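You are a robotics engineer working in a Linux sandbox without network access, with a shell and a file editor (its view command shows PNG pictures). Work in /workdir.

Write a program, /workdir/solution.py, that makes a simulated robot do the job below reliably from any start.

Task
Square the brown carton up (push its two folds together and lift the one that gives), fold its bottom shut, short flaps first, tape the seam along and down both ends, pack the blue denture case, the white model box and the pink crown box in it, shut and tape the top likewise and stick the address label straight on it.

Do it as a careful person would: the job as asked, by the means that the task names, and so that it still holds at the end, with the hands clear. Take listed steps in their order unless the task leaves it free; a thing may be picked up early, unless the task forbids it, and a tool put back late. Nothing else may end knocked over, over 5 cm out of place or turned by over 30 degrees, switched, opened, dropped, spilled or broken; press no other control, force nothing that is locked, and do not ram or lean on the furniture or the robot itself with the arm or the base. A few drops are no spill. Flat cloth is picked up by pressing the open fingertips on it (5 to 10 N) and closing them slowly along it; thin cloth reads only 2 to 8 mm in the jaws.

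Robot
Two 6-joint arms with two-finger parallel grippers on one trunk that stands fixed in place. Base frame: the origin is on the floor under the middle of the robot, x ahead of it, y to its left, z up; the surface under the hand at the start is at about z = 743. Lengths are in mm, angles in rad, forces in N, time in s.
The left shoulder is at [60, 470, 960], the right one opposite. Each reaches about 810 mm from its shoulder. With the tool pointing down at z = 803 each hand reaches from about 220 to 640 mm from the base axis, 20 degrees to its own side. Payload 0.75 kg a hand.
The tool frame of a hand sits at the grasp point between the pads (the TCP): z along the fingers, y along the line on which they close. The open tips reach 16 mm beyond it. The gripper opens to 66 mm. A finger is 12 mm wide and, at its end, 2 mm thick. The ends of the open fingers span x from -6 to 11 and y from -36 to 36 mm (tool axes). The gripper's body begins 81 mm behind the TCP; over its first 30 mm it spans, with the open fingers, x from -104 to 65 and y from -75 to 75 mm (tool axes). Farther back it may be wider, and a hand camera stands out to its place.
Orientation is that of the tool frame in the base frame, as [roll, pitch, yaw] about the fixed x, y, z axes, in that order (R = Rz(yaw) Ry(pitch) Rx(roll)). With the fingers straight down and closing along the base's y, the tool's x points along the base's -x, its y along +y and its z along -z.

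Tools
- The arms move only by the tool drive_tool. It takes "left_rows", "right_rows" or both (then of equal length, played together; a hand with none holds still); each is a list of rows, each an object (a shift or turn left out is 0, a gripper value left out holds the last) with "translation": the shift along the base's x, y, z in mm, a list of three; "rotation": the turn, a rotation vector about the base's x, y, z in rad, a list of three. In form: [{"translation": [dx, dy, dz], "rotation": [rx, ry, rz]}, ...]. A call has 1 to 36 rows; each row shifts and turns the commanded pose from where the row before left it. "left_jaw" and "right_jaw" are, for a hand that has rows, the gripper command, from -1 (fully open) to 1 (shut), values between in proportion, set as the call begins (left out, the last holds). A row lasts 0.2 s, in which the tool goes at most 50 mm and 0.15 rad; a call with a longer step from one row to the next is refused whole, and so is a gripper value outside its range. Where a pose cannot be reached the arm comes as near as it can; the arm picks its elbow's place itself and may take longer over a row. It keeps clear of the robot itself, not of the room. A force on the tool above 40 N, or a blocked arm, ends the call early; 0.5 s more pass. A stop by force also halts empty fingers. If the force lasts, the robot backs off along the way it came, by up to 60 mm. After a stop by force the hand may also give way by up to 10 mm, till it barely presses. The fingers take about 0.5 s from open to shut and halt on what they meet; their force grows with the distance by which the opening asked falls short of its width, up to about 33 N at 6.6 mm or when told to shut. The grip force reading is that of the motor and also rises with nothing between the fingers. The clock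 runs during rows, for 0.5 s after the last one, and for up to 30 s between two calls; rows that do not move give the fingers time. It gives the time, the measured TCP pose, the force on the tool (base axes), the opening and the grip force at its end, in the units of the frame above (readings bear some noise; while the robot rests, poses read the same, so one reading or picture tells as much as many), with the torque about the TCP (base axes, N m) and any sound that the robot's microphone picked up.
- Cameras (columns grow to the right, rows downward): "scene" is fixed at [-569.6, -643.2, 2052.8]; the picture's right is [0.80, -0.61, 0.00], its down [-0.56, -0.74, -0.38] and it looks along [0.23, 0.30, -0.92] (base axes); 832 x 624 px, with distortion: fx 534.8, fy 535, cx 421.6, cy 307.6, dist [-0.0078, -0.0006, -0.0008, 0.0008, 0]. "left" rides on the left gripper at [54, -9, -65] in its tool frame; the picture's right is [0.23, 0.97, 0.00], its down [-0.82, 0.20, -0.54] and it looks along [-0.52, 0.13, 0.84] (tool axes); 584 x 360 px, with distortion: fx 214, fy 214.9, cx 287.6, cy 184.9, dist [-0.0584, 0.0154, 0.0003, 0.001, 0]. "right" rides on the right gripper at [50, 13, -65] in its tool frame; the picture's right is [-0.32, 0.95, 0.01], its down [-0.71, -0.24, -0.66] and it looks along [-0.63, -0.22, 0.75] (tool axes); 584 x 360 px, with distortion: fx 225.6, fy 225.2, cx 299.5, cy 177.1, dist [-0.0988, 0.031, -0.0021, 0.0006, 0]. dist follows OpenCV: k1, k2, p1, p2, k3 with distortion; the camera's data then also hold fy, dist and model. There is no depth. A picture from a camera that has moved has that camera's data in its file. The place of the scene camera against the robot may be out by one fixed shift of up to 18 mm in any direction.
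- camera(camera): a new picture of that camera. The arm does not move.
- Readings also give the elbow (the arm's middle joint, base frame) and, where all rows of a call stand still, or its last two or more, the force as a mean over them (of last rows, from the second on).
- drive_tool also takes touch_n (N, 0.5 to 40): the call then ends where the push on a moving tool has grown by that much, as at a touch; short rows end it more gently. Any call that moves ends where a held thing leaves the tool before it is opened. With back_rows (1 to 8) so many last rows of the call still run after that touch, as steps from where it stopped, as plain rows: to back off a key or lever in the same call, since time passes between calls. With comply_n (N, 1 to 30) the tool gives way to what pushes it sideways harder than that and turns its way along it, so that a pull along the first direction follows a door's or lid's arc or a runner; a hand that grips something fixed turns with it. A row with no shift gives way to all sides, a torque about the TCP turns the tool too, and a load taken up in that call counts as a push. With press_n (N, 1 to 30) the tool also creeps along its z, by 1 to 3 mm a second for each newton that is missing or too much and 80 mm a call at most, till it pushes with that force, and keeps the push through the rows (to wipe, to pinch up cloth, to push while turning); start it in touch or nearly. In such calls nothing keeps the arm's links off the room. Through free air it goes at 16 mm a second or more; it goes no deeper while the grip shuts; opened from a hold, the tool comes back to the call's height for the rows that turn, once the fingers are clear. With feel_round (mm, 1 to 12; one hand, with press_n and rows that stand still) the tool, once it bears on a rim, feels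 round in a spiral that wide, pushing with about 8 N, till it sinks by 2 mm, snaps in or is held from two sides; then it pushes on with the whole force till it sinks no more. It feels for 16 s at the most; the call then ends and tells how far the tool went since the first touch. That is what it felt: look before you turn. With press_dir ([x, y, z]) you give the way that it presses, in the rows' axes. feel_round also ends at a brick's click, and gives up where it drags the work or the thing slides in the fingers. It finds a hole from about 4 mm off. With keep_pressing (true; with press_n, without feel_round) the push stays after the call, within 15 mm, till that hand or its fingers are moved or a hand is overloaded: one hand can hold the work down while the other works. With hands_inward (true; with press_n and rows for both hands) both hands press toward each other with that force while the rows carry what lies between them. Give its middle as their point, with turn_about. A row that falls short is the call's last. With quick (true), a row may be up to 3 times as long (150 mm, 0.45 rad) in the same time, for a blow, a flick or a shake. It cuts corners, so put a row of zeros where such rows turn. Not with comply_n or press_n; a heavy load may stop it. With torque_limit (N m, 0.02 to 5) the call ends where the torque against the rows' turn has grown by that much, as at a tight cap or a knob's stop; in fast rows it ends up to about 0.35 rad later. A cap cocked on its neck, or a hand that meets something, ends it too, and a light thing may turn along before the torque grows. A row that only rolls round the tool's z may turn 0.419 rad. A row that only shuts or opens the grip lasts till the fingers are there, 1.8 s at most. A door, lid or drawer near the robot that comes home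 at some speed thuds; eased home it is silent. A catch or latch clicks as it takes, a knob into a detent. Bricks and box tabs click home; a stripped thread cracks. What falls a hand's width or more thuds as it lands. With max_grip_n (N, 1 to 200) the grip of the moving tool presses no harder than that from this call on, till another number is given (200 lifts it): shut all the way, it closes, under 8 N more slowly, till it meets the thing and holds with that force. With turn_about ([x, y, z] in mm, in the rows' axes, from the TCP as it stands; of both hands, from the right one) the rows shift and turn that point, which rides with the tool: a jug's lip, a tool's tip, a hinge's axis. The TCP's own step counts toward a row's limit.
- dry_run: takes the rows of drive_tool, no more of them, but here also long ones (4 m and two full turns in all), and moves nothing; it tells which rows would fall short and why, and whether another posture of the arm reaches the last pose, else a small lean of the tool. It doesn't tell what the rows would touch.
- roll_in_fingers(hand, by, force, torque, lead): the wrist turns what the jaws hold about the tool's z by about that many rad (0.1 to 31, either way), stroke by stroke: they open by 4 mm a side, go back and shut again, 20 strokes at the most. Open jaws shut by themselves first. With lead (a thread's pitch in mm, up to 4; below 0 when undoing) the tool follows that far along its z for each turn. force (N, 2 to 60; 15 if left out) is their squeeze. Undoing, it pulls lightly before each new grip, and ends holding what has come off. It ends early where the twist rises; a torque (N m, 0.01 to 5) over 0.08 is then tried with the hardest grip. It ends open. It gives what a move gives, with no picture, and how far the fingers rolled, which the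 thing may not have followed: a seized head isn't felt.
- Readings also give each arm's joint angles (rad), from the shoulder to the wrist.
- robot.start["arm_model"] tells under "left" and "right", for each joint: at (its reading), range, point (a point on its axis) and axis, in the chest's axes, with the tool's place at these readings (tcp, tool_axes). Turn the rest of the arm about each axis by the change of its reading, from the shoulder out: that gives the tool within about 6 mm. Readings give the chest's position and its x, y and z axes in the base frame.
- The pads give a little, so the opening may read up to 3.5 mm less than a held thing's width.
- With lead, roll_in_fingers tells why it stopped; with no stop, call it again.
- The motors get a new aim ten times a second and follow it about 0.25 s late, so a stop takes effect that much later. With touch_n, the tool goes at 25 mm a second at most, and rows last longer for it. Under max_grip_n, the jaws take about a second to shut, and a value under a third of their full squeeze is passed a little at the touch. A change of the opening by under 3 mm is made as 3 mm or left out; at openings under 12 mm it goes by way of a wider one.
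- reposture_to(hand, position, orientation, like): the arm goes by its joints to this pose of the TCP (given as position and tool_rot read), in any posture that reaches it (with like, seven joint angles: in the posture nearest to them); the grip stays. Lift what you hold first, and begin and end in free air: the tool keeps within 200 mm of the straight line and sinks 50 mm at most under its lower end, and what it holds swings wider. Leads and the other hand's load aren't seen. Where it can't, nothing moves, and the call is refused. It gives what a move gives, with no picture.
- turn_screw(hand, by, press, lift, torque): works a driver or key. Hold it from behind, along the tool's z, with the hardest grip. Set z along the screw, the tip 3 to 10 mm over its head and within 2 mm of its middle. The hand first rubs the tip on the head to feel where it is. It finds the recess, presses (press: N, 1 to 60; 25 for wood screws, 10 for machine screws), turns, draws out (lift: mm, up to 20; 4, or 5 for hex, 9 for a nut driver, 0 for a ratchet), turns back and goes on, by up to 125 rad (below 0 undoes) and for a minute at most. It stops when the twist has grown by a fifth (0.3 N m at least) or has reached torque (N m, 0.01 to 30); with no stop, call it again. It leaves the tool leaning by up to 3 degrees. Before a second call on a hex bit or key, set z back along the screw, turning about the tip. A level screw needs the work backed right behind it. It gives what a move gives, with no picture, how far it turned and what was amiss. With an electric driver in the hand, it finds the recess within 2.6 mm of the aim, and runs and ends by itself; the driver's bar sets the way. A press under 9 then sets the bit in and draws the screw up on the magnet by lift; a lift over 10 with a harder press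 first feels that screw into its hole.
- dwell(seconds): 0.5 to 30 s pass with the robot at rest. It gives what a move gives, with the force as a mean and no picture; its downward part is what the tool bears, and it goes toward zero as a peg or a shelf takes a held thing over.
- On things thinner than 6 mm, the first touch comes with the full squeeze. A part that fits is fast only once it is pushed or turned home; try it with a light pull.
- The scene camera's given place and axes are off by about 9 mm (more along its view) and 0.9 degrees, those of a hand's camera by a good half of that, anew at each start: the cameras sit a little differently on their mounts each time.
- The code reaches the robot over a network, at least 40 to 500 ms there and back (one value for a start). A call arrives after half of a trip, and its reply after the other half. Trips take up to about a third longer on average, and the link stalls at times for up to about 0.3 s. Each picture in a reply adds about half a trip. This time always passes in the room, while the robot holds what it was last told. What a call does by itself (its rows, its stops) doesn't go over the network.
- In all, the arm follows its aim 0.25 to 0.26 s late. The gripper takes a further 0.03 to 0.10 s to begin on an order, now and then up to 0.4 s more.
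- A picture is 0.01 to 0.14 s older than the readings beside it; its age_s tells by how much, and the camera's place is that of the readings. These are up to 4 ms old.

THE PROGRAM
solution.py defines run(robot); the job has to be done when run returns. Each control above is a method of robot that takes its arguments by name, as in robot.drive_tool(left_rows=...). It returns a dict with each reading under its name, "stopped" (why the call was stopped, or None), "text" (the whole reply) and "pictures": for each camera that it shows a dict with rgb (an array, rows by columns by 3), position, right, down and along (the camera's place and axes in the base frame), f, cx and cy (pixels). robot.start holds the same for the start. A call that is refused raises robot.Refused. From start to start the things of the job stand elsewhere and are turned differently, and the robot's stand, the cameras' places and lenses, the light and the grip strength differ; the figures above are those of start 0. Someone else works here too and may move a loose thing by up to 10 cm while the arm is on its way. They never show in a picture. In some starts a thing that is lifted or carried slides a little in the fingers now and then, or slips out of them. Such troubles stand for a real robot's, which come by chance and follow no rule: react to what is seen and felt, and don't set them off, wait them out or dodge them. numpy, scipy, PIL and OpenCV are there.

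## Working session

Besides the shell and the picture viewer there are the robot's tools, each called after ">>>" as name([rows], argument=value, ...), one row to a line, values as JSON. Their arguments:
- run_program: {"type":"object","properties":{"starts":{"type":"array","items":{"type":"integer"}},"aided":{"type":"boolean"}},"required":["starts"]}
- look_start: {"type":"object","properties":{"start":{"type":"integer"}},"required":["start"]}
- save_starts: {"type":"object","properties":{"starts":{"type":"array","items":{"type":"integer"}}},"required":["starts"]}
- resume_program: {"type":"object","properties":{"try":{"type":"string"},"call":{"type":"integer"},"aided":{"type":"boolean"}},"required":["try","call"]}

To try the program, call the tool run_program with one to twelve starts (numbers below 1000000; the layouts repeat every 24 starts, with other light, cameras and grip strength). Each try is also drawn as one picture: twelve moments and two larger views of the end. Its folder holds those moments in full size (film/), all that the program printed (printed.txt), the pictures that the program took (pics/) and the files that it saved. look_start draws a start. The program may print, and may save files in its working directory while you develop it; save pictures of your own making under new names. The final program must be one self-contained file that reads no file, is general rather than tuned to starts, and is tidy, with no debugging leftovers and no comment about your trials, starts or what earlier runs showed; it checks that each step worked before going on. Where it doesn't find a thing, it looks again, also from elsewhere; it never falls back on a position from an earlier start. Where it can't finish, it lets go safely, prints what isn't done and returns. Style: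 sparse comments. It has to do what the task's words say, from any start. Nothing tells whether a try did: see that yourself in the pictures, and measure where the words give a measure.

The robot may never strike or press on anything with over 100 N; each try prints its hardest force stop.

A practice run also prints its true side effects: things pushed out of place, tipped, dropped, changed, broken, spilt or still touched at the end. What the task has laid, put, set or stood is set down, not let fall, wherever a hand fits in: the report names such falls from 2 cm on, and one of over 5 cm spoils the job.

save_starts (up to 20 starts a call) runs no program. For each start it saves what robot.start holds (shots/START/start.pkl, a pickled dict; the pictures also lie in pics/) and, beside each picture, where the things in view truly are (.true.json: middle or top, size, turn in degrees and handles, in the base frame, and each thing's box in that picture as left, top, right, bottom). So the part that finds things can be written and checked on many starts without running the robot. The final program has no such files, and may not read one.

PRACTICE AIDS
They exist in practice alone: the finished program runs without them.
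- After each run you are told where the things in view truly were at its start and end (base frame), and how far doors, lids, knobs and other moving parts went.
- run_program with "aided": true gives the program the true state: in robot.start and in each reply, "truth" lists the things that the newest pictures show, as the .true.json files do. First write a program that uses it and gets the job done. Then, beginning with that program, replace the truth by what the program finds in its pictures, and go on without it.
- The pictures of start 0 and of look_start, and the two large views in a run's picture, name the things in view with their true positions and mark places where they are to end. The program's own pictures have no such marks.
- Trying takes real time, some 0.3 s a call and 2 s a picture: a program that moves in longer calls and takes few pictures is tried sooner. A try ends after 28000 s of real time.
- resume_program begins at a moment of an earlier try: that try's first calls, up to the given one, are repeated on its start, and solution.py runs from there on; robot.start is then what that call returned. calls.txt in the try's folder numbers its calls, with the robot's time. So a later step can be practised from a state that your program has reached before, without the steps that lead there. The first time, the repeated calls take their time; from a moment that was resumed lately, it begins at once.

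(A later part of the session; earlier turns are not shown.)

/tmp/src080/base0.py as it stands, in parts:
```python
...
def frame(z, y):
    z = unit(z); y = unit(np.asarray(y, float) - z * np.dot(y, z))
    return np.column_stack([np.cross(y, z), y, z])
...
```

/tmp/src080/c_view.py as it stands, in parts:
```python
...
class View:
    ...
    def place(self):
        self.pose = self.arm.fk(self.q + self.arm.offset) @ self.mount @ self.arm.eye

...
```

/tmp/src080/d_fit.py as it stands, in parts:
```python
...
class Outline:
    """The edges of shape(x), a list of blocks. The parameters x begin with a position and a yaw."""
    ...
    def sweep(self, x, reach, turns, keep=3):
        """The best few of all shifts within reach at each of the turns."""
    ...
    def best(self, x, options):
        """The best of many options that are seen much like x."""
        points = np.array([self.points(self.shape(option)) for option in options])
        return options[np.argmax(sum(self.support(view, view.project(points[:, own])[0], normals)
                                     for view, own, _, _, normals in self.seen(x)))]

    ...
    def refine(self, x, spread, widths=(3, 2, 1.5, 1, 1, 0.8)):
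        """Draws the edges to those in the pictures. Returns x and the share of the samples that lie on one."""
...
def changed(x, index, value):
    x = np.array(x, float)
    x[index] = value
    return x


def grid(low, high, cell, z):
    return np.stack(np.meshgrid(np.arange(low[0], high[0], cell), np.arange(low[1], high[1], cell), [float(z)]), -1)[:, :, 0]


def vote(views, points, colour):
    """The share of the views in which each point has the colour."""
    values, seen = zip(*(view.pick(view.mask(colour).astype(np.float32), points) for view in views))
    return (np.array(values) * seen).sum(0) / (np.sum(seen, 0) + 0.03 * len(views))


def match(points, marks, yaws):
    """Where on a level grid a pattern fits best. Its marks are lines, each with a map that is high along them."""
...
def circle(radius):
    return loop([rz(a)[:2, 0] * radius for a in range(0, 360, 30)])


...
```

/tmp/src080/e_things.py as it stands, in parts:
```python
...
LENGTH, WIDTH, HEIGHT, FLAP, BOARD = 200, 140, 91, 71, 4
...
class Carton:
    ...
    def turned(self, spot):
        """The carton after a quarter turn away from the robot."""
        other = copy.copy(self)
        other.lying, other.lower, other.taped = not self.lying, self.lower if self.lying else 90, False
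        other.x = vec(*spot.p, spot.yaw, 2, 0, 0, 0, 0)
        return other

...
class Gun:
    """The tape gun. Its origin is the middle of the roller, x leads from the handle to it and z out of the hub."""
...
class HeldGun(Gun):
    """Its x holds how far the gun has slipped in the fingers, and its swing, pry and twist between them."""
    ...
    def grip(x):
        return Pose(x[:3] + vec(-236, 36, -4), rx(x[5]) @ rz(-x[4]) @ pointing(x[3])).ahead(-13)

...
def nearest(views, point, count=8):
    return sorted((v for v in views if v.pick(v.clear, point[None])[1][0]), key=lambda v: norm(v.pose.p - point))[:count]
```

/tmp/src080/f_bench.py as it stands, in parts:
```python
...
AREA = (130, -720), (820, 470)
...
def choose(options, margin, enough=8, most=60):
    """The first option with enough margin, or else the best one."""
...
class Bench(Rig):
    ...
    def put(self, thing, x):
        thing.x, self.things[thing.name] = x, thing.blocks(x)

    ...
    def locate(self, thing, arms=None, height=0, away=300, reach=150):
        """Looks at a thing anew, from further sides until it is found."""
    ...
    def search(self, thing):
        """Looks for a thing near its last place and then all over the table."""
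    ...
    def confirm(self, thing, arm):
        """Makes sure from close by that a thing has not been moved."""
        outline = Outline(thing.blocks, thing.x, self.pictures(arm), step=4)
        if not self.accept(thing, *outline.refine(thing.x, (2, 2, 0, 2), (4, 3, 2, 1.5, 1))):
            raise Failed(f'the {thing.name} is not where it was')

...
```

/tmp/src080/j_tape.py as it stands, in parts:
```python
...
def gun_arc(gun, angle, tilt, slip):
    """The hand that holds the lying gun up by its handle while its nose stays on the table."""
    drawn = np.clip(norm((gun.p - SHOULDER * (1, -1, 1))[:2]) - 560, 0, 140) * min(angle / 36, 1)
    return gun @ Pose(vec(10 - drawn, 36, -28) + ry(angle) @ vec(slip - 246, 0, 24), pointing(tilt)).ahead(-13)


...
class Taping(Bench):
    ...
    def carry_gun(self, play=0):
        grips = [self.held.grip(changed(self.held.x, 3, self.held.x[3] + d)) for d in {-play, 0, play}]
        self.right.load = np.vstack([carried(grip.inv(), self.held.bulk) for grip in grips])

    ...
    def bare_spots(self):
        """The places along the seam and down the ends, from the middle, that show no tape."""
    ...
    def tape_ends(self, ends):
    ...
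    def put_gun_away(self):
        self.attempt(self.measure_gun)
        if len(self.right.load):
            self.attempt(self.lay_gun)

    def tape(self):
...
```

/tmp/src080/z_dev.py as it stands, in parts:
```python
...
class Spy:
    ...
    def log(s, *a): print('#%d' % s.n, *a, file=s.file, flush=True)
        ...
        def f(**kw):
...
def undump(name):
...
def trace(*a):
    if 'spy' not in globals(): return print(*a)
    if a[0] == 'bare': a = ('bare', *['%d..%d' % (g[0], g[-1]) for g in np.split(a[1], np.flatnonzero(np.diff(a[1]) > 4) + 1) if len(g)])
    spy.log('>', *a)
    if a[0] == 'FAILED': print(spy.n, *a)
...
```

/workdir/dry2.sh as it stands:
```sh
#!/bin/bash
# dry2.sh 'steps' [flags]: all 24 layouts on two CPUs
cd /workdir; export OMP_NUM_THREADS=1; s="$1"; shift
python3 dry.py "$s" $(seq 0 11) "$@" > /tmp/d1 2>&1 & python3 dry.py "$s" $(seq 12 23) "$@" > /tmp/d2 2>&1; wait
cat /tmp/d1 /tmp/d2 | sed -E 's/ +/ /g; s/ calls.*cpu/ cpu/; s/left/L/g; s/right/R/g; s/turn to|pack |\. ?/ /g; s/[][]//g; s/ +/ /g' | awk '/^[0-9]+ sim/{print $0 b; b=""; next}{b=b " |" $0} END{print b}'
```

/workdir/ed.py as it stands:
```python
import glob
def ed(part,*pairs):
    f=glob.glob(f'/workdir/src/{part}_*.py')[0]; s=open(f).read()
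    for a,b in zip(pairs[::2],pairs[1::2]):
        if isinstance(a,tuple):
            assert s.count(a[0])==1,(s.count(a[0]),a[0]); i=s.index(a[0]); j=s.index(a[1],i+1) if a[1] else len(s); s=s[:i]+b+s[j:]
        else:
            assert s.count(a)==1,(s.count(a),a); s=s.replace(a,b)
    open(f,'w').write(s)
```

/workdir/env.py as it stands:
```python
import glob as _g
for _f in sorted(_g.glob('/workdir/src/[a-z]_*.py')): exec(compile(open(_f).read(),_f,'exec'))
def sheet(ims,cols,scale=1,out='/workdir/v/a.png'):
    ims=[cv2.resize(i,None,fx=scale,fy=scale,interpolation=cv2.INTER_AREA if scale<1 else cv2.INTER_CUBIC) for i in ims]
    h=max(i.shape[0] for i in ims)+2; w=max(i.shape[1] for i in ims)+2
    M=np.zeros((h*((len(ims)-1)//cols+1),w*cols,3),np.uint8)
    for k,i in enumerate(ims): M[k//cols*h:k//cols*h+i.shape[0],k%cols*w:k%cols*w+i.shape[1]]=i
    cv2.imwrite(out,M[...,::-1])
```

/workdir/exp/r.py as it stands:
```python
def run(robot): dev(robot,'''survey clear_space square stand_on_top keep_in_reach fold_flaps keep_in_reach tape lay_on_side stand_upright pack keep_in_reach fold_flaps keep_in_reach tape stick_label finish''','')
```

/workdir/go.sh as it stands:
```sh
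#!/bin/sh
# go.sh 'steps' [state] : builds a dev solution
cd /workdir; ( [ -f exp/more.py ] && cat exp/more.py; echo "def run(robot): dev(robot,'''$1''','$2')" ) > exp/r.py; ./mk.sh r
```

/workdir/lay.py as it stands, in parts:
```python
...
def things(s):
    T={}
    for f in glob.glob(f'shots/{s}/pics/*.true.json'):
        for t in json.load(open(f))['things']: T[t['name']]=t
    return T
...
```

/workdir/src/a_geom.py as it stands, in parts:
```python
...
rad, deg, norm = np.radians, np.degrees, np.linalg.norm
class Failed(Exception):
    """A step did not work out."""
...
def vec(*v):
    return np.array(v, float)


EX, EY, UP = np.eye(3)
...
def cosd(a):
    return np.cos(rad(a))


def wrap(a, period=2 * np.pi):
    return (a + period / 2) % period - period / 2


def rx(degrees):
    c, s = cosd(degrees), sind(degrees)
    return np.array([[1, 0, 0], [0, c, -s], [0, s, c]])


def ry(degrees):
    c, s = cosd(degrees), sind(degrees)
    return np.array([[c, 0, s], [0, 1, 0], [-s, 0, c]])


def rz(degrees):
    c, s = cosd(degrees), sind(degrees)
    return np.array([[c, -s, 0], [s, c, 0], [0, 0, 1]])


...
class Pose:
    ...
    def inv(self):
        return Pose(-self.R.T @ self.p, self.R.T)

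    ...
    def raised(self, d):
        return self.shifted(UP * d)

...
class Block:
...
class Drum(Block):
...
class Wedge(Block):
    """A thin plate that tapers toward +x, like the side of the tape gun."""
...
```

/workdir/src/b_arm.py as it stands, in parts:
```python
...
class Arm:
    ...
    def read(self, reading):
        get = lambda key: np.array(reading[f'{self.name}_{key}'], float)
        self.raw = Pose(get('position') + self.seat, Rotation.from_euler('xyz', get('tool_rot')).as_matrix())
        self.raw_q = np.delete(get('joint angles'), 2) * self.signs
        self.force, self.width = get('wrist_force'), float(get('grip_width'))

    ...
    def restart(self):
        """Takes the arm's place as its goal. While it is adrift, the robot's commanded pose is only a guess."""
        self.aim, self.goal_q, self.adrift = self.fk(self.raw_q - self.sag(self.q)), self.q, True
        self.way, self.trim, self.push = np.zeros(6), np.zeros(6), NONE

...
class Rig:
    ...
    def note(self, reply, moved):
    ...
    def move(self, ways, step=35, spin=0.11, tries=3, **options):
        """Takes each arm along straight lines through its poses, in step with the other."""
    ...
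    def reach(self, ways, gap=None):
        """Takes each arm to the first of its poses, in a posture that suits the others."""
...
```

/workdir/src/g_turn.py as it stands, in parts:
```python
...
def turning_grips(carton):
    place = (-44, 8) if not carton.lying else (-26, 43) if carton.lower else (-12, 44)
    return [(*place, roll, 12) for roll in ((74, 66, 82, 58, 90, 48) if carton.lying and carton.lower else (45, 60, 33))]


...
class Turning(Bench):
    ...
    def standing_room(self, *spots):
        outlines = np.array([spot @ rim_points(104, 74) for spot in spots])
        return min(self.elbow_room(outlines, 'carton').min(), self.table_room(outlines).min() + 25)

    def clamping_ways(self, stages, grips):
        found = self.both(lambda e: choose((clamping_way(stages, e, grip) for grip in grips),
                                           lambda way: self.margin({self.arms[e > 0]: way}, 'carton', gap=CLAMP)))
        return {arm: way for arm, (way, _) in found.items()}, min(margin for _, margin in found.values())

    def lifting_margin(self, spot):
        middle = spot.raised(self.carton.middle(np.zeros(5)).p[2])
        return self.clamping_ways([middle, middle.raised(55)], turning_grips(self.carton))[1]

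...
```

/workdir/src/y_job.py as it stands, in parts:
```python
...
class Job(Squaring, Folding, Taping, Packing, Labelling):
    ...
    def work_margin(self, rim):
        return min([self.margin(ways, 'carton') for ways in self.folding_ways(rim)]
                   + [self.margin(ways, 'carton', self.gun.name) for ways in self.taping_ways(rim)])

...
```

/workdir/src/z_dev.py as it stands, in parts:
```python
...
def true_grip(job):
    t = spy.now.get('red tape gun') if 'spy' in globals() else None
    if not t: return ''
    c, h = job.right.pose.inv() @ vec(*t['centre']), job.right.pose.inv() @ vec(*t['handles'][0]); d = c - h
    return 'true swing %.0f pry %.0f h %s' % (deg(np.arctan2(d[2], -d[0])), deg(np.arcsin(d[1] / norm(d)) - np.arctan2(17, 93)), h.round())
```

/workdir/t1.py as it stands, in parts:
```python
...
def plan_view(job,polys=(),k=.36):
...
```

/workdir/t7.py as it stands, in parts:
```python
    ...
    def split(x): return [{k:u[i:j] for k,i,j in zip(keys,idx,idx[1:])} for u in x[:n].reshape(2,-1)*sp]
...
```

```bash
cd /workdir && export OMP_NUM_THREADS=1; cat > /tmp/e.py <<'E'
from ed import ed
ed('e',('class Gun:','class HeldGun'),'''class Gun:
    """The tape gun. Its origin is the middle of the roller; its x axis leads from the handle to it and z out of the hub.
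    Its x holds the middle of the roll and the yaw, roll and pitch."""
    name = 'tape gun'
    hub, handle = vec(-106, 60, 1), vec(-236, 36, 0)
    parts = (Drum(Pose(hub), (110, 110, 50)), Drum(Pose(hub), (76, 76, 50.2)), Drum(Pose(), (23, 23, 52)),
             Block(Pose((-233, 36, 0)), (126, 21, 29)), Wedge(Pose((-88, 36.5, -27.5)), (190, 81, 2)))
    x, tumbled = None, False

    def pose(self, x):
        return frame(x) @ Pose(R=rx(x[4]) @ ry(x[5])) @ Pose(-self.hub)

    def level(self, x):
        """The pose of a gun that lies flat, hub up, with its handle in the same place."""
        return Pose(self.pose(x) @ self.handle, rz(x[3])) @ Pose(-self.handle)

    def blocks(self, x):
        return [self.pose(x) @ part for part in self.parts]

    def find(self, views, area, floor):
        points, found = grid(*area, 4, floor + 54), []
        red, brown, handle = vote(views, points, 'red'), vote(views, points, 'brown'), vote(views, points - 18 * UP, 'red')
        for roll, bare in ((0, slice(12)), (180, slice(9, 11)))[:1 + self.tumbled]:
            pose, score = match(points, [(circle(28)[bare], red), (circle(47)[bare], brown), (circle(66), 1 - red),
                                         ([[(x, -24 * cosd(roll)) for x in (-180, -80)]], handle)], range(0, 360, 4))
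            x = vec(*pose.p[:2], floor + 29 - roll / 60, pose.yaw, roll, 0)
            outline = Outline(self.blocks, x, nearest(views, pose.p))
            x, share = outline.refine(outline.sweep(x, 8, range(-12, 13, 2))[0], (5, 5, 2, 4) + (4, 4) * self.tumbled)
            found.append((x, min(score, share)))
        return max(found, key=lambda f: f[1])


''',
'Pose(x[:3] + vec(-236, 36, -4), rx','Pose(x[:3] + Gun.handle, rx','x = vec(-3, 1, 4, 139, 0, 0)','x = vec(-3, 1, 0, 139, 0, 0)',
('        x = self.x\n        for slips','def nearest'),'''        x, pries = changed(self.x, [1, 5], (1, 0)), np.arange(-8, 11, 1.5)
        x = outline.best(x, [changed(x, [3, 4], (swing, pry)) for swing in np.arange(95, 165, 1.5) for pry in pries])
        x = outline.best(x, [changed(x, [0, 4], (x[0] + slip, pry)) for slip in range(-30, 25, 6) for pry in pries])
        x = outline.best(x, [changed(x, [0, 2, 3], (x[0] + slip, sunk, x[3] - (sunk - x[2]) / 2.4 + swing))
                             for slip in (-6, 0, 6) for sunk in range(-12, 29, 4) for swing in np.arange(-3, 4, 1.5)])
        return outline.refine(x, (6, 2, 4, 3, 3, 3))


''')
ed('z','''    if isinstance(job, Job):
        for a in job.arms: a.__dict__''','''    if isinstance(job, Job) and job.gun.x is not None and len(job.gun.x) == 4:
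        job.gun.x = vec(*job.gun.x, 0, 0); job.gun_home = job.gun.x if job.gun_home is None else vec(*job.gun_home[:4], 0, 0)
        if hasattr(job, 'held'): job.held.x = job.held.x - vec(0, 0, 4 * ('x' in job.held.__dict__), 0, 0, 0)
    if isinstance(job, Job):
        for a in job.arms: a.__dict__''')
E
python3 /tmp/e.py; cat > t9.py <<'E'
"""re-fits the held gun in all measure_gun pictures of runs"""
exec(open('t1.py').read())
import glob,re
for d in sys.argv[1:]:
    ns=sorted(int(f.split('/v')[-1][:-4]) for f in glob.glob('runs/%s/v[0-9]*.pkl'%d)); out=[]
    for l in open('runs/%s/log.txt'%d):
        if '> held' in l and len(out)<6:
            n=int(l.split()[0][1:]); i=ns.index(n); vs=[]
            for k in ns[i-1:i+1]: job,v,T=undump('runs/%s/v%d.pkl'%(d,k)); vs+=v
            x,sh=job.held.find(vs); t=T.get('red tape gun'); old=re.findall(r'\[([^\]]*)\] (\S+)',l)[0]; ox=vec(*map(float,old[0].split()))-vec(0,0,4,0,0,0)
            G=lambda x:job.right.pose@HeldGun.grip(x).inv()
            e=lambda x:(G(x).inv()@vec(*t['handles'][0])).round().astype(int).tolist()[::2]
            out.append('%s>%.2f %s h%s>%s d%s'%(old[1],sh,x[[0,2,3]].round().astype(int).tolist(),e(ox),e(x),(G(ox).inv()@G(x).p).round().astype(int).tolist()))
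    print(d,*[o.replace(', ',',') for o in out[::2]],sep='\n   ')
E
python3 t9.py 080_start10 080_start6 080_start20 080_start5 076_start7 080_start23
```

```text
080_start10
   0.6>0.75 [-3,-4,114] h[-235,-5]>[-235,-4] d[0,1,-2]
   0.59>0.67 [-2,-4,135] h[-232,-3]>[-233,-3] d[0,-1,-1]
   0.38>0.67 [-9,17,113] h[-234,-14]>[-235,-6] d[0,4,16]
080_start6
   0.49>0.60 [0,-4,138] h[-233,-4]>[-234,-4] d[0,-2,1]
   0.43>0.57 [-4,-4,137] h[-235,-4]>[-235,-4] d[-1,-1,0]
080_start20
   0.49>0.61 [-5,0,137] h[-238,0]>[-238,1] d[0,1,-2]
   0.49>0.63 [-10,0,138] h[-239,-1]>[-239,0] d[-1,-1,1]
   0.45>0.62 [4,-2,141] h[-239,1]>[-238,1] d[-1,-1,4]
080_start5
   0.55>0.71 [-4,0,118] h[-232,0]>[-232,1] d[0,1,-1]
   0.49>0.65 [-4,1,130] h[-233,1]>[-232,2] d[-1,0,5]
   0.52>0.66 [-6,0,150] h[-232,1]>[-232,1] d[0,-1,1]
076_start7
   0.54>0.63 [-4,-4,114] h[-237,-9]>[-237,-8] d[0,2,-1]
   0.43>0.63 [-12,-1,146] h[-233,-7]>[-237,-8] d[3,1,12]
   0.52>0.67 [-13,1,111] h[-238,-8]>[-239,-9] d[1,1,2]
080_start23
   0.67>0.69 [-7,2,129] h[-235,-6]>[-235,-5] d[1,1,2]
   0.53>0.59 [-6,3,142] h[-233,-6]>[-233,-5] d[0,2,0]
   0.55>0.60 [-4,-1,135] h[-233,-3]>[-233,-3] d[0,0,0]
```

```bash
cd /workdir && export OMP_NUM_THREADS=1; cat > /tmp/e.py <<'E'
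from ed import ed
ed('j','def gun_arc(gun, angle, tilt, slip):','def gun_arc(gun, angle, tilt, slip=-3, sunk=-4):','vec(slip - 246, 0, 24)','vec(slip - 246, 0, 28 + sunk)',
('        self.held = HeldGun(right)\n','        for pose in (way[2].raised(26)'),'''        self.held = HeldGun(right)
        if gun.name not in self.things:
            self.search(gun)

        def plan(tilts):
            place, roll = gun.level(gun.x), Pose(R=rz(180 * (gun.x[4] > 90)))
            arc = [gun_arc(place, a, np.interp(a, (0, 40, 90), tilts)) @ roll for a in range(0, 91, 10)]
            return [arc[0].raised(110), arc[0].raised(45)] + arc + [arc[-1].raised(60)]

        tilts, _ = choose(((5, 15, 49), (5, 10, 25), (0, 0, 0), (-5, -15, -35), (25, 35, 55)), lambda t: right.plan(plan(t))[0], 0)
        trace('label', 'take', tilts, round(_))
        self.reach({right: plan(tilts)}, 46)
        for above in (45, 26):
            self.move({right: plan(tilts)[2].raised(above)})
            self.confirm(gun, right)
        way = plan(tilts)
''',
'        right.least_width = 15\n','        right.least_width, gun.tumbled = 15, True\n',
'self.carry_gun(12)','self.carry_gun(12 + abs(49 - tilts[-1] * cosd(gun.x[4])))',
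'(slip, _, _, swing) = self.right','(slip, _, sunk, swing) = self.right','swing - top)), slip)','swing - top)), slip, sunk)',
'        self.put(self.gun, self.gun_home)\n','        self.put(self.gun, self.gun_home)\n        self.gun.tumbled = False\n',
'self.carry_gun(x[3])','self.carry_gun()',
('    def tape(self):',''),'''    def tape(self):
        ends = [1, -1]
        for attempt in range(7):
            if self.attempt(lambda: self.tape_ends(ends)) or attempt % 2 and len(self.right.load):
                self.put_gun_away()
            if not len(self.right.load):
                self.attempt(lambda: self.search(self.gun))
                bare = self.bare_spots()
                trace('bare', bare)
                if not (ends := [end for end in (1, -1) if (end * (bare - 30) > 0).any()]):
                    break
        else:
            raise Failed('the tape does not cover the seam')
        astray = norm(wrap(self.gun.x - self.gun_home, 360)) > 30
        if self.gun.tumbled and astray and self.attempt(self.take_gun):
            self.put_gun_away()
''')
ed('f','''        with contextlib.suppress(Failed):
            return self.locate(thing)
''','''        with contextlib.suppress(Failed):
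            return self.locate(thing)
        thing.tumbled = True
        self.things.pop(thing.name, None)
''','self.put(thing, thing.find(views, AREA, self.floor)[0])','thing.x = thing.find(views, AREA, self.floor)[0]')
E
python3 /tmp/e.py; cat src/l_label.py src/i_fold.py
```

```text
# ---------------------------------------------------------------- labelling

def label_grip(base, x, z, pitch, roll):
    return base @ tip_at((x, 0, z), pointing(90 - pitch, 0, roll))


def laying_way(place, roll):
    """The hand that lowers the label about its far end."""
    arc = [label_grip(place, 57 - 100 * cosd(a), 100 * sind(a) + 2, 22, roll) for a in (36, 25, 12, 3)]
    return [arc[0].raised(50), arc[0].raised(15)] + arc


def dab_pose(place, x, z=0):
    return place @ tip_at((x, 0, z + 2), inward(1, 25), 8)


class Labelling(Bench):
    def label_place(self, rim):
        return rim @ Pose(22 * EY)

    def peeling_way(self, pitch, roll):
        stops = ((-40, 80), (-25, 20), (-15, 0), (14, 0), (16, 15), (22, 40), (35, 75), (35, 130))
        return [label_grip(frame(self.label.x), x - 57, z, pitch, roll) for x, z in stops]

    def plan_label(self, rim):
        """The pitch and roll of the hand that takes the label from the feeder to the shut carton, and their margin."""
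        place, shut = self.label_place(rim), Block(rim.raised(-HEIGHT / 2), (LENGTH + 8, WIDTH + 8, HEIGHT))
        around = self.around(self.label.name, 'feeder', 'carton') + [shut]
        return choose(itertools.product((35, 42, 28, 48), (90, -90)), lambda how: min(
            self.left.plan(self.peeling_way(*how), around, 26)[0], self.margin({self.left: laying_way(place, how[1])}, 'carton', gap=0)))

    def take_label(self, pitch, roll):
        left = self.left
        self.reach({left: self.peeling_way(pitch, roll)}, OPEN)
        self.move({left: self.peeling_way(pitch, roll)[1]})
        self.confirm(self.label, left)
        way = self.peeling_way(pitch, roll)
        self.move({left: way[2]}, gaps={left: 26}, hold=2)
        self.settle(left)
        self.move({left: way[3]}, 6)
        self.settle(left)
        self.jaws({left: 0}, 4, max_grip_n=200)
        del self.things[self.label.name]
        left.load = vec(*[(x, -roll / 90 * z / 5, z, 22) for x in (-20, 20) for z in (30, 65, 100)])
        self.move({left: way[4:]}, 6, hold=1)

    def straightened(self, place):
        """The place at which to aim so that the label, as it is seen to sit in the fingers, comes to lie straight."""
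        shape = lambda x: [frame(x) @ Pose(R=ry(x[4]) @ rz(x[5])) @ block for block in Label.blocks(vec(43, 0, 0, 0))]
        x, views = vec(*self.left.pose @ (2.5, 0, 16), place.yaw, 35, 0), []
        for attempt in range(3):
            views += self.look(place @ (0, 0, 40), [self.right], 250, attempt)
            outline = Outline(shape, x, views, step=5)
            options = [x + vec(*place.R @ (0.8 * out, side, -0.6 * out), 0, pitch, turn) for out in (-6, 0, 6) for side in (-6, 0, 6)
                       for pitch in range(-12, 13, 4) for turn in range(-24, 25, 3)]
            seen, share = outline.refine(outline.best(x, options), (5, 5, 5, 0, 5, 5))
            trace('held label', (seen - x).round(), round(share, 2))
            if attempt and share > SURE:
                return place.shifted((x[:3] - seen[:3]) * (1, 1, 0)) @ Pose(-43 * EX, rz(-seen[5])) @ Pose(43 * EX)
        self.left.unload()
        raise Failed('the label is not in the hand')

    def lay_label(self):
        left, right = self.arms
        (pitch, roll), margin = self.plan_label(self.carton.rim)
        trace('label', pitch, roll, round(margin))
        self.station(right)
        if not len(left.load):
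            self.locate(self.label, [left])
            self.take_label(pitch, roll)
        self.locate_carton()
        place = self.label_place(self.carton.rim)
        self.reach({left: laying_way(place, roll)})
        self.move({left: laying_way(place, roll)[1]})
        way = laying_way(self.straightened(place), roll)
        self.reach({right: [dab_pose(place, 48, 60), dab_pose(place, 20), dab_pose(place, -48)]}, 44)
        self.move({left: way[1]})
        self.settle(left)
        self.move({left: way[2:]}, 8)
        self.move({right: dab_pose(place, 20, 12)})
        self.move({right: dab_pose(place, 20)}, 5, pushes={right: -10 * UP}, hold=1)
        left.unload()
        self.move({left: left.goal.raised(5)}, gaps={left: 12}, hold=3)
        self.move({left: left.goal.shifted(place.R @ (-35, 0, 0))}, 6)
        self.move({left: left.goal.shifted(place.R @ (-70, 0, 70))}, 15)
        for x in (0, -24, -48, 48):
            self.move({right: [right.goal.raised(14), dab_pose(place, x, 14)]}, 14, pushes={right: NONE})
            self.move({right: dab_pose(place, x)}, 5, pushes={right: -8 * UP}, hold=1)
        self.lift(80, right)

    def stick_label(self):
        for _ in range(3):
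            self.attempt(self.lay_label)
            if not len(self.left.load):
                views, rim = self.locate_carton() + self.look(self.carton.rim.p, self.arms, 280), self.carton.rim
                x, share = self.label.find(views, (rim.p - 120, rim.p + 120), rim.p[2] + 3 - FEEDER)
                trace('label at', (rim.inv() @ x[:3]).round(), round(wrap(x[3] - rim.yaw, 180), 1), round(share, 2))
                if share > SURE:
                    if abs(wrap(x[3] - rim.yaw, 180)) > 8:
                        raise Failed('the label is askew')
                    return
        raise Failed('the label does not get onto the carton')
# ---------------------------------------------------------------- folding

def short_flap_pose(rim, end, angle, off=0):
    tilt = np.interp(angle, (26, 78, 86, 100), (82, 30, 30, 46))
    point = vec(102 * end, 0, -3.5) + ry(-end * angle) @ vec(end * (2 + off), 0, 40)
    return rim @ tip_at(point, inward(end, tilt), 3 + 5 * np.clip((tilt + angle - 90) / 4, -1, 1))


def pinch_pose(rim, end, angle, up=4, back=0, inset=0):
    """Fingers astride the foot of a long flap, the inner one on the short flap."""
    return (rim @ Pose((66 * end, (72 - inset) * end, 0), rx(end * angle)) @ tip_at(up * UP, inward(end, 47))).ahead(-back)


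def long_flap_pose(rim, end, side, angle, off=0):
    """The back of a finger against a long flap."""
    point = vec(20 * end, 72 * side, 0) + rx(side * angle) @ vec(0, side * (2 + off), 55 - angle / 7)
    tilt = np.interp(norm((rim @ (EY * 72 * side) - SHOULDER * (1, -end, 1))[:2]), (680, 750), (40, 56))
    return rim @ tip_at(point + EY * side * 9 * min(1, 2.5 * cosd(angle)), inward(end, tilt, 10 * (side < 0)), 8)


def long_flap_push(rim, side, angle):
    return rim.R @ rx(side * angle) @ EY * -side


class Folding(Bench):
    def folding_ways(self, rim, sides=1):
        return [self.both(lambda e: [short_flap_pose(rim, e, 0, 35)] + [short_flap_pose(rim, e, a) for a in (0, 45, 86, 100)]),
                self.both(lambda e: [pinch_pose(rim, e, 0).raised(100)] + [pinch_pose(rim, e, a) for a in (0, 45)]),
                self.both(lambda e: [long_flap_pose(rim, e, sides * e, 20, 25).ahead(-60)]
                          + [long_flap_pose(rim, e, sides * e, a) for a in (20, 90)])]

    def fold_short_flaps(self):
        rim = self.carton.rim
        self.reach(self.folding_ways(rim)[0], 62)
        self.move(self.both(lambda e: short_flap_pose(rim, e, 0, 10)))
        self.settle(*self.arms, within=2)
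        self.move(self.both(lambda e: short_flap_pose(rim, e, 0)), 5)
        for angles, force in (((12, 24), 3), ((36, 48), 4), ((58, 68), 4.5), ((77, 86), 5), ((93, 100), 5.5)):
            self.move(self.both(lambda e: [short_flap_pose(rim, e, a) for a in angles]), 7,
                      pushes=self.both(lambda e: rim.R @ ry(-e * angles[1]) @ EX * -force * e))
        self.bear_down(9)
        self.move(self.both(lambda e: [short_flap_pose(rim, e, a, 3) for a in (80, 65)]), 10,
                  pushes=self.both(lambda e: NONE))
        self.lift(90)
        self.put(self.carton, changed(self.carton.x, [5 + LEFT, 5 + RIGHT], 48))

    def shove(self, poses, ways, force):
        """Moves soft arms against a springy flap, adding force until they arrive. Returns that force."""
        self.move(poses, 7, pushes={arm: way * force for arm, way in ways.items()})
        for _ in range(3):
            lag = np.mean([arm.lag @ way for arm, way in ways.items()])
            if abs(lag) < 3 or self.stopped:
                break
            force = np.clip(force + 0.8 * lag / np.mean([arm.spring(arm.goal_q, way) @ way for arm, way in ways.items()]), 0, 10)
            self.press({arm: way * force for arm, way in ways.items()}, 1)
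        if lag > 20 and force == 10:
            raise Failed('a long flap jams')
        return force

    def start_long_flaps(self):
        """Holds the short flaps down while the long ones are bent over them, and creases the near one."""
        left, right = self.arms
        rim = self.carton.rim
        rest = {-1: self.carton.flaps[NEAR], 1: self.carton.flaps[FAR]}
        pinch = lambda angle, *how: self.both(lambda e: pinch_pose(rim, e, max(angle, rest[e]), *how))
        self.reach(self.folding_ways(rim)[1], 30)
        self.move(pinch(0, 84, 6, 3))
        self.settle(left, right)
        self.move(pinch(0, 22, 7, 3), 12)
        self.move(pinch(0, 3, 0, 3), 8, pushes=self.both(lambda e: -4.5 * UP))
        self.bear_down(10)
        self.move(pinch(0), gaps=self.both(lambda e: 0), hold=3, max_grip_n=200)
        for angle in (24, 36, 47):
            self.move(pinch(angle), spin=0.07)
            if max(left.width, right.width) > 10:
                self.move(pinch(0), spin=0.07)
                raise Failed('a long flap jams')
        self.move({left: pinch(22)[left]}, pushes={left: NONE})
        self.jaws({left: 20}, 2)
        self.move({left: pinch(22, 100, 10)[left]}, 20)
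        self.move({left: [long_flap_pose(rim, -1, -1, 20, 30).ahead(-50).raised(15), long_flap_pose(rim, -1, -1, 20, 12)]}, gaps={left: 14})
        force = 4
        for angle in (40, 65, 88):
            force = self.shove({left: long_flap_pose(rim, -1, -1, angle)}, {left: long_flap_push(rim, -1, angle)}, force + 1)
        self.move({left: [long_flap_pose(rim, -1, -1, 50, 20).ahead(-back) for back in (0, 90)]}, 12, pushes={left: NONE})
        self.move({right: pinch(22)[right]}, pushes={right: NONE})
        self.jaws({right: 20}, 2)
        self.move({right: pinch(22, 100, 10)[right]}, 20)
        self.put(self.carton, vec(*self.carton.x[:5], 80, 80, 44, 22))

    def crease_long_flaps(self):
        rim, force = self.carton.rim, 4
        sides, _ = choose((1, -1), lambda k: self.margin(self.folding_ways(rim, k)[2], 'carton'), 12)
        rest = {-sides: self.carton.flaps[NEAR], sides: self.carton.flaps[FAR]}
        self.reach(self.folding_ways(rim, sides)[2], 14)
        self.move(self.both(lambda e: long_flap_pose(rim, e, sides * e, rest[e], 14)))
        for part in (0.15, 0.45, 0.75, 1):
            angles = {e: a + part * (88 - a) for e, a in rest.items()}
            force = self.shove(self.both(lambda e: long_flap_pose(rim, e, sides * e, angles[e])),
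                               self.both(lambda e: long_flap_push(rim, sides * e, angles[e])), force + 0.7)
        self.move(self.both(lambda e: long_flap_pose(rim, e, sides * e, 50, 20)), 12, pushes=self.both(lambda e: NONE))
        self.lift(50)
        self.put(self.carton, vec(*self.carton.x[:5], 85, 85, 44, 44))

    def fold_flaps(self):
        """Creases all four flaps, the short ones first, going by the angles at which they are seen to rest."""
        for _ in range(9):
            short, long = self.carton.flaps[:NEAR], self.carton.flaps[NEAR:]
            if long.min() > 34:
                return
            if long.max() > 28:
                self.attempt(self.crease_long_flaps)
            else:
                self.attempt(self.start_long_flaps if short.min() > 28 or long.max() > 12 else self.fold_short_flaps)
            self.locate_carton()
        raise Failed('the flaps do not fold')
```

```bash
cd /workdir && export OMP_NUM_THREADS=1; python3 - <<'E'
from ed import ed
ed('y','if self.gun.name not in self.things and len(self.right.load):','if len(self.right.load) and not self.in_hand:')
E
cat > /tmp/f.py <<'E'
exec(open('t1.py').read())
for d,ns in (('080_start23',(506,509)),('080_start23',(542,545)),('080_start6',(488,491)),('080_start10',(823,826))):
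    vs=[]
    for n in ns: job,v,T=undump('runs/%s/v%d.pkl'%(d,n)); vs+=v
    job.gun.tumbled=True; t=T.get('red tape gun')
    print(job.gun.find(vs,(job.gun.x-150,job.gun.x+150),job.floor),t['yaw'],t['tilt'],job.gun_home)
E
python3 /tmp/f.py; python3 dry.py 'put(job.gun,vec(527,-396,763,34,177,2)) tape' 080_start23/fail -c; time ./dry2.sh "$(cut -d' ' -f2- ALL) finish" | cut -c1-260
```

```text
(array([ 543.2, -400.2,  762.3,   37.2,  178.5,    2.6]), np.float64(0.39009287925696595)) 38.0 175 [ 608.1 -289.6  766.5   50.6    0.     0. ]
(array([ 526.2, -396.3,  764. ,   34.4,  177.3,    2.3]), np.float64(0.7361111111111112)) 35.0 176 [ 608.1 -289.6  766.5   50.6    0.     0. ]
(array([ 604.8, -469.3,  765.3,   86. ,   -1.7,   -0.5]), np.float32(0.6535565)) 85.0 0 [ 469.6 -557.7  765.5   -0.8    0.     0. ]
(array([ 614. , -257.1,  760.4,   30.7,   -2.2,    0.6]), np.float64(0.6714628297362111)) 31.0 0 [ 626.9 -246.2  762.2   30.4    0.     0. ]
   label take (5, 15, 49) 40
080_start23/fail sim 181s calls 67 pics 18 cpu 0.5
0 sim 1141s cpu 9 1 | 380 -160 -87 3 | label take (5, 15, 49) 40 | 360 -180 -82 17 | 380 -200 -82 9 | slide 380 -120 -83 0 26 | label take (5, 15, 49) 40 | label 35 90 22
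1 sim 1105s cpu 7 1 | 360 -120 -83 8 | label take (5, 15, 49) 40 | 360 -160 -88 12 | 380 -200 -82 10 | slide 380 -120 -83 2 23 | label take (5, 15, 49) 40 | label 35 90 24
2 sim 1194s cpu 9 8 | 400 -120 -83 10 | label take (5, 15, 49) 40 | 380 -100 -76 9 | 380 -200 -82 10 | slide 400 -120 -83 -101 25 | label take (5, 15, 49) 40 | label 35 90 38
3 sim 1218s cpu 18 9 | 380 -120 -83 11 | label take (5, 15, 49) 40 | 360 -120 -94 2 | 360 -140 -94 6 | slide 380 -120 -83 -16 19 | label take (5, 15, 49) 40 | label 35 90 31
4 sim 1175s cpu 11 2 | 420 -140 -83 11 | label take (5, 15, 49) 40 | 420 -140 -82 8 | 420 -180 -94 7 | slide 420 -120 -83 -108 33 | label take (5, 15, 49) 40 | label 35 90 38
5 sim 1166s cpu 9 9 | 420 -140 -83 10 | label take (5, 15, 49) 40 | 420 -120 -88 13 | 420 -220 -82 9 | slide 440 -120 -79 -121 23 | label take (5, 15, 49) 40 | label 35 -90 10
6 sim 1209s cpu 27 0 | 340 -140 -83 12 | label take (5, 15, 49) 40 | slide 320 -20 -94 -57 -12 | 340 -220 -88 -4 | CL L room 34 at 13  | CL R room 2 at 16  | R room 0 02 jump 0 11 wrist 1 63 -9 24 108 -128 -105 98 '<lambda>:95', 'clamp:88' | 320 -160 -82 6 | s
7 sim 1124s cpu 20 5 | 380 -120 -87 6 | label take (5, 15, 49) 33 | 400 -160 -76 7 | 340 -180 -70 4 | slide 380 -120 -83 -216 28 | label take (5, 15, 49) 33 | label 35 90 30
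8 sim 1086s cpu 17 8 | 380 -120 -83 13 | label take (5, 15, 49) 34 | 400 -100 -70 2 | CL R room 2 at 16  | 400 0 -94 5 | slide 380 -120 -87 -136 16 | label take (5, 15, 49) 34 | label 35 90 40
9 sim 1228s cpu 10 0 | 400 -140 -83 14 | label take (5, 15, 49) 40 | 380 -120 -88 13 | 360 -180 -94 10 | slide 400 -120 -83 2 29 | label take (5, 15, 49) 40 | label 35 90 40
10 sim 1080s cpu 8 2 | 400 -120 -83 11 | label take (5, 15, 49) 40 | 380 -100 -76 9 | 400 0 -82 8 | slide 400 -80 -75 -340 14 | label take (5, 15, 49) 40 | label 35 90 27
11 sim 1140s cpu 14 2 | 320 -140 -87 11 | label take (5, 15, 49) 30 | slide 320 -200 -94 -8 26 | 360 -200 -94 6 | 400 -240 -82 10 | slide 380 -160 -87 -125 22 | label take (5, 15, 49) 30 | label 28 -90 10
12 sim 1130s cpu 13 8 | 380 -160 -83 12 | label take (5, 15, 49) 40 | 360 -220 -82 6 | 380 -220 -70 8 | slide 380 -180 -87 -267 19 | label take (5, 15, 49) 40 | label 35 -90 15
13 sim 1169s cpu 9 1 | 380 -120 -83 11 | label take (5, 15, 49) 40 | 380 -120 -82 8 | 320 -140 -82 9 | slide 380 -120 -83 -4 22 | label take (5, 15, 49) 40 | label 35 90 40
14 sim 1172s cpu 15 9 | 400 -120 -83 10 | label take (5, 15, 49) 40 | 360 -140 -82 10 | 360 -140 -82 10 | slide 420 -120 -75 -2 17 | label take (5, 15, 49) 40 | label 35 90 40
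15 sim 1091s cpu 7 0 | 380 -100 -79 11 | label take (5, 15, 49) 40 | 360 -60 -88 10 | 400 20 -82 10 | slide 380 -100 -83 -339 24 | label take (5, 15, 49) 40 | label 35 90 40
16 sim 1104s cpu 9 5 | 400 -160 -83 8 | label take (5, 15, 49) 40 | 400 -200 -82 8 | 380 -220 -82 9 | slide 380 -120 -87 -117 21 | label take (5, 15, 49) 40 | label 35 90 37
17 sim 1187s cpu 14 2 | 380 -140 -83 14 | label take (5, 15, 49) 40 | 380 -140 -88 9 | 340 -200 -94 8 | slide 400 -120 -83 6 20 | label take (5, 15, 49) 40 | label 42 -90 9
18 sim 1058s cpu 7 7 | 380 -120 -83 10 | label take (5, 15, 49) 40 | 360 -140 -82 9 | 300 -60 -94 10 | slide 380 -120 -83 -339 23 | label take (5, 15, 49) 40 | label 35 90 40
19 sim 1196s cpu 9 3 | 400 -120 -83 9 | label take (5, 15, 49) 40 | 380 -120 -76 13 | 400 -220 -82 10 | slide 400 -120 -83 -118 28 | label take (5, 15, 49) 40 | label 35 90 14
20 sim 1129s cpu 9 5 | 380 -160 -83 13 | label take (5, 15, 49) 40 | 380 -180 -82 9 | 380 -200 -82 10 | slide 380 -120 -83 2 22 | label take (5, 15, 49) 40 | label 35 90 39
21 sim 1071s cpu 10 1 | 380 -100 -79 9 | label take (5, 15, 49) 40 | 380 -60 -94 6 | 380 0 -94 9 | slide 380 -100 -83 -134 26 | label take (5, 15, 49) 40 | label 35 90 12
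22 sim 1100s cpu 15 6 | 380 -100 -79 8 | label take (5, 15, 49) 40 | 360 -40 -94 4 | 400 20 -70 -4 | CL L room 47 at 3 ('blue ', -4, '13/17'), ('white', -1, '13/17') | slide 380 -80 -83 -107 14 | label take (5, 15, 49) 40 | label 35 90 24
23 sim 1188s cpu 9 5 | 400 -120 -83 8 | label take (5, 15, 49) 40 | 400 -120 -82 9 | 400 -220 -82 10 | slide 420 -120 -87 -120 18 | label take (5, 15, 49) 40 | label 35 90 33

real	2m44.773s
user	4m55.480s
sys	0m0.562s
```

```bash
cd /workdir && export OMP_NUM_THREADS=1; sed -i "/trace('label', 'take'/d" src/j_tape.py; python3 dry.py "$(cut -d' ' -f2- ALL) finish" 6 -p -c | cut -c1-200; cat > /tmp/f.py <<'E'
exec(open('t1.py').read())
ims=[]
for f in ('runs/080_start6/120.pkl','runs/080_start6/273.pkl','runs/080_start6/502.pkl'):
    job=undump(f)[0]; ims.append(plan_view(job))
sheet(ims,3)
E
python3 /tmp/f.py
```

```text
   pack relay blue  left 33 [515.  30.] 7
   turn to [ 340. -140.] -83 12
   turn to slide [320. -20.] -94 -57 -12
   turn to [ 340. -220.] -88 -4
   CL left room 34 at 13 []
   CL right room 2 at 16 []
    right room 0.02 jump 0.11 wrist 1.63 [  -9.   24.  108. -128. -105.   98.] ['<lambda>:95', 'clamp:88']
   turn to [ 320. -160.] -82 6
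   pack white right 16 -1 1 11
   pack relay blue  left 22 [290.  55.] 16
   pack blue  right 22 1 1 22
   pack pink  right 28 1.0 1 10
   turn to slide [ 380. -160.] -87 -18 20
    left room 0.61 jump 0.70 wrist 0.30 [ -58.   35.  106. -120.   22.  137.] ['<lambda>:112', 'clamp:80']
   label 28 -90 11
    left feeder -55 ['lay_label:71', 'take_label:46']
6 sim 1209s calls 524 pics 113 cpu 25.7
```

View /workdir/v/a.png

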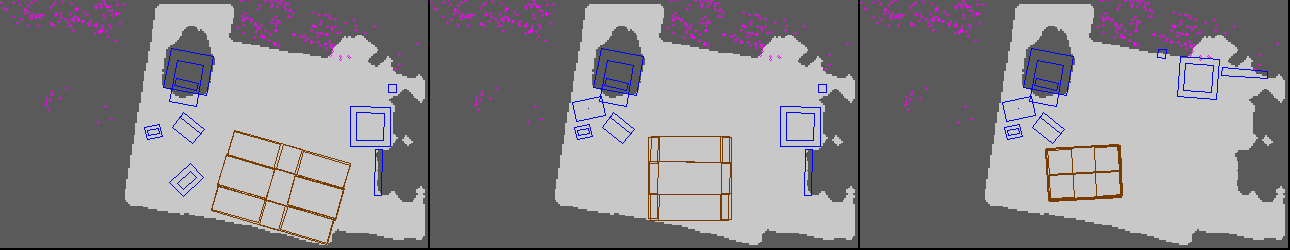

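```bash
cd /workdir && export OMP_NUM_THREADS=1; sed -i 's/place = (-44, 8) if/place = (-44, 22) if/' src/g_turn.py; ./dry2.sh "$(cut -d' ' -f2- ALL) finish" | cut -c1-230
```

```text
0 sim 1141s cpu 8 9 | 380 -160 -87 3 | 360 -180 -82 16 | 380 -200 -82 9 | slide 380 -120 -83 0 26 | label 35 90 22
1 sim 1105s cpu 7 0 | 360 -120 -83 8 | 360 -160 -88 12 | 380 -200 -82 10 | slide 380 -120 -83 2 23 | label 35 90 24
2 sim 1193s cpu 9 5 | 400 -120 -83 10 | 380 -100 -76 12 | 380 -200 -82 10 | slide 400 -120 -83 -101 25 | label 35 90 38
3 sim 1218s cpu 17 3 | 380 -120 -83 11 | 360 -120 -94 2 | 360 -140 -94 6 | slide 380 -120 -83 -16 19 | label 35 90 31
4 sim 1176s cpu 10 7 | 420 -140 -83 11 | 420 -140 -82 8 | 420 -180 -94 7 | slide 420 -120 -83 -108 33 | label 35 90 38
5 sim 1167s cpu 9 4 | 420 -140 -83 10 | 420 -120 -88 13 | 420 -220 -82 9 | slide 440 -120 -79 -121 23 | label 35 -90 10
6 sim 1208s cpu 25 4 | 340 -140 -83 12 | slide 320 -20 -94 -16 3 | 340 -220 -88 1 | CL L room 26 at 13  | CL R room 9 at 16  | 320 -160 -82 6 | slide 380 -160 -87 -18 20 | L room 0 61 jump 0 70 wrist 0 30 -58 35 106 -120 22 137 '<
7 sim 1124s cpu 21 4 | 380 -120 -87 6 | 400 -160 -76 7 | 340 -180 -70 4 | slide 380 -120 -83 -216 28 | label 35 90 30
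8 sim 1085s cpu 18 8 | 380 -120 -83 13 | 400 -80 -70 1 | CL R room 3 at 16  | 400 0 -94 5 | slide 380 -120 -87 -136 16 | label 35 90 40
9 sim 1228s cpu 10 7 | 400 -140 -83 14 | 380 -120 -88 13 | 360 -180 -94 10 | slide 400 -120 -83 2 29 | label 35 90 40
10 sim 1080s cpu 8 9 | 400 -120 -83 11 | 380 -100 -76 9 | 400 0 -82 8 | slide 400 -80 -75 -340 14 | label 35 90 27
11 sim 1100s cpu 13 4 | 320 -140 -87 11 | 340 -200 -88 7 | 400 -240 -82 10 | slide 380 -160 -87 -125 22 | label 28 -90 10
12 sim 1130s cpu 13 7 | 380 -160 -83 12 | 360 -220 -82 6 | 380 -220 -70 8 | slide 380 -180 -87 -267 19 | label 35 -90 15
13 sim 1168s cpu 9 1 | 380 -120 -83 11 | 380 -120 -82 8 | 320 -140 -82 9 | slide 380 -120 -83 -4 22 | label 35 90 40
14 sim 1172s cpu 15 1 | 400 -120 -83 10 | 360 -140 -82 9 | 360 -140 -82 10 | slide 420 -120 -75 -2 17 | label 35 90 40
15 sim 1091s cpu 6 9 | 380 -100 -79 11 | 360 -60 -88 10 | 400 20 -82 10 | slide 380 -100 -83 -339 24 | label 35 90 40
16 sim 1105s cpu 9 3 | 400 -160 -83 8 | 360 -220 -82 8 | 380 -220 -82 9 | slide 380 -120 -87 -117 21 | label 35 90 37
17 sim 1187s cpu 12 8 | 380 -140 -83 14 | 380 -140 -88 9 | 340 -200 -94 8 | slide 400 -120 -83 6 20 | label 42 -90 9
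18 sim 1059s cpu 7 4 | 380 -120 -83 10 | 360 -140 -82 9 | 300 -60 -94 10 | slide 380 -120 -83 -339 23 | label 35 90 40
19 sim 1197s cpu 9 5 | 400 -120 -83 9 | 380 -120 -76 12 | 400 -220 -82 10 | slide 400 -120 -83 -118 28 | label 35 90 14
20 sim 1129s cpu 9 3 | 380 -160 -83 13 | 380 -180 -82 9 | 380 -200 -82 10 | slide 380 -120 -83 2 22 | label 35 90 39
21 sim 1071s cpu 10 7 | 380 -100 -79 9 | 380 -60 -94 6 | 380 0 -94 9 | slide 380 -100 -83 -134 26 | label 35 90 12
22 sim 1100s cpu 15 7 | 380 -100 -79 8 | 360 -40 -94 4 | 400 20 -70 -4 | CL L room 47 at 3 ('blue ', -4, '13/17'), ('white', -1, '13/17') | slide 380 -80 -83 -107 14 | label 35 90 24
23 sim 1188s cpu 9 9 | 400 -120 -83 8 | 400 -120 -82 9 | 400 -220 -82 10 | slide 420 -120 -87 -120 18 | label 35 90 33
```

```bash
cd /workdir && export OMP_NUM_THREADS=1; python3 - <<'E'
from ed import ed
ed('g','''    def lifting_margin(self, spot):
        middle = spot.raised(self.carton.middle(np.zeros(5)).p[2])
        return self.clamping_ways([middle, middle.raised(55)], turning_grips(self.carton))[1]
''','''    def lifting_margin(self, carton, spot):
        middle = spot.raised(carton.middle(np.zeros(5)).p[2])
        return self.clamping_ways([middle, middle.raised(55)], turning_grips(carton))[1]
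''')
ed('h','self.lifting_margin(flat','self.lifting_margin(self.carton, flat')
ed('y','3 * self.lifting_margin(spot)','3 * self.lifting_margin(self.carton, spot)',
'''        margin = lambda spot: min(self.work_margin(spot.raised(HEIGHT + FLAP)), self.standing_room(spot) - 20)
''','''        margin = lambda spot: min(self.work_margin(spot.raised(HEIGHT + FLAP)), self.standing_room(spot) - 20,
                                  self.lifting_margin(self.carton.turned(spot), spot) + 10)
''')
E
python3 dry.py "$(cut -d' ' -f2- ALL) finish" 6 11 -p | cut -c1-200; python3 dry.py "$(cut -d' ' -f2- ALL) finish" 080_start6/120 080_start11/120 -p | cut -c1-200; python3 dry.py clear_space $(seq 0 23) -p | grep -B1 -A1 relay
```

```text
   pack relay blue  left 33 [515.  30.] 7
   pack relay white right 10 [290.  80.] -11
    left room -0.04 jump 0.05 wrist 1.56 [-49.  40.  18. -18. 100.  30.] ['locate:141', 'look:134']
    left room -0.06 jump 0.05 wrist 1.75 [-56.  49.   5. -20. 101.  33.] ['locate:141', 'look:134']
    left room -0.05 jump 0.07 wrist 1.62 [-56.  48.   9. -21.  99.  34.] ['locate:141', 'look:134']
    left room -0.03 jump 0.07 wrist 1.08 [-56.  45.  21. -21.  90.  38.] ['locate:141', 'look:134']
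   turn to [ 380. -140.] -83 14
   turn to [ 380. -140.] -82 9
   turn to [ 400. -240.] -82 10
   pack white right 22 -1 1 26
   pack relay blue  left 22 [315.   5.] 13
   pack blue  right 22 1 1 37
   pack pink  right 28 1.0 1 10
   turn to slide [ 380. -160.] -87 -127 20
   label 28 -90 11
6 sim 1230s calls 531 pics 115 cpu 14.0
   turn to [ 320. -140.] -87 11
   turn to [ 340. -200.] -88 7
   turn to [ 400. -240.] -82 10
   pack blue  right 22 -1 1 15
   pack white right 3 1 1 7
   pack pink  right 22 -1.0 1 17
   turn to slide [ 380. -160.] -87 -125 22
   label 28 -90 10
11 sim 1100s calls 457 pics 103 cpu 13.5
   pack relay blue  left 33 [515.  30.] 7
   pack relay white right 22 [290.  80.] -11
    left room -0.04 jump 0.04 wrist 1.56 [-50.  41.  17. -19. 100.  30.] ['locate:141', 'look:134']
    left room -0.06 jump 0.04 wrist 1.75 [-56.  48.   6. -20. 101.  33.] ['locate:141', 'look:134']
    left room -0.05 jump 0.07 wrist 1.62 [-56.  47.  10. -21.  98.  35.] ['locate:141', 'look:134']
    left room -0.02 jump 0.07 wrist 1.07 [-56.  44.  22. -21.  90.  38.] ['locate:141', 'look:134']
   turn to [ 380. -140.] -83 14
   turn to [ 380. -140.] -82 9
   turn to [ 400. -240.] -82 10
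   pack white right 22 -1 1 17
   pack relay blue  left 33 [315.   5.] 25
   pack blue  right 22 1 1 36
   pack pink  right 28 1.0 1 11
   turn to slide [ 400. -160.] -83 -127 18
   label 35 -90 8
080_start6/120 sim 1218s calls 516 pics 115 cpu 14.5
   turn to [ 340. -140.] -83 8
   turn to [ 360. -200.] -88 6
   turn to [ 400. -240.] -82 8
   pack blue  right 22 -1 1 14
   pack white right 3 1 1 6
   pack pink  right 22 -1.0 1 17
   turn to slide [ 380. -160.] -83 -125 19
   label 28 -90 9
080_start11/120 sim 1088s calls 454 pics 103 cpu 13.9
5 sim 0s calls 0 pics 0 cpu 0.3
   pack relay blue  left 33 [515.  30.] 7
   pack relay white right 10 [290.  80.] -11
6 sim 84s calls 38 pics 8 cpu 4.5
```

```bash
cd /workdir && export OMP_NUM_THREADS=1; python3 - <<'E'
from ed import ed
ed('f','''or arms[:1]
        for arm in arms:''','''or arms[:1]
        for arm in sorted(arms, key=lambda arm: arm.side * arm.pose.p[1]):''')
E
python3 dry.py "$(cut -d' ' -f2- ALL) finish" 6 -p | cut -c1-200
cat > exp/more.py <<'E'
def rel(s):
    a = s.left; s.note(spy.start, s.arms); a.restart(); s.right.restart(); spy.n = 526
    def snap(k):
        for c in ('left', 'scene'): cv2.imwrite('w%d_%s.png' % (k, c), spy.camera(camera=c)['pictures'][c]['rgb'][..., ::-1])
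        trace('watch', k, a.width, spy.T.get('blue denture case'))
    snap(0)
    o = spy.drive_tool(left_rows=[{}], left_jaw=-1.0, max_grip_n=200); s.note(o, []); snap(1)
    o = spy.dwell(seconds=1.0); snap(2)
Job.rel = rel
E
./go.sh rel 080_start5/498
```

```text
   pack relay blue  left 33 [515.  30.] 7
   pack relay white right 10 [290.  80.] -11
   turn to [ 380. -140.] -83 14
   turn to [ 380. -140.] -82 9
   turn to [ 400. -240.] -82 10
   pack white right 22 -1 1 26
   pack relay blue  left 22 [315.   5.] 13
   pack blue  right 22 1 1 37
   pack pink  right 28 1.0 1 10
   turn to slide [ 380. -160.] -87 -127 20
   label 28 -90 11
6 sim 1225s calls 528 pics 115 cpu 20.8
```

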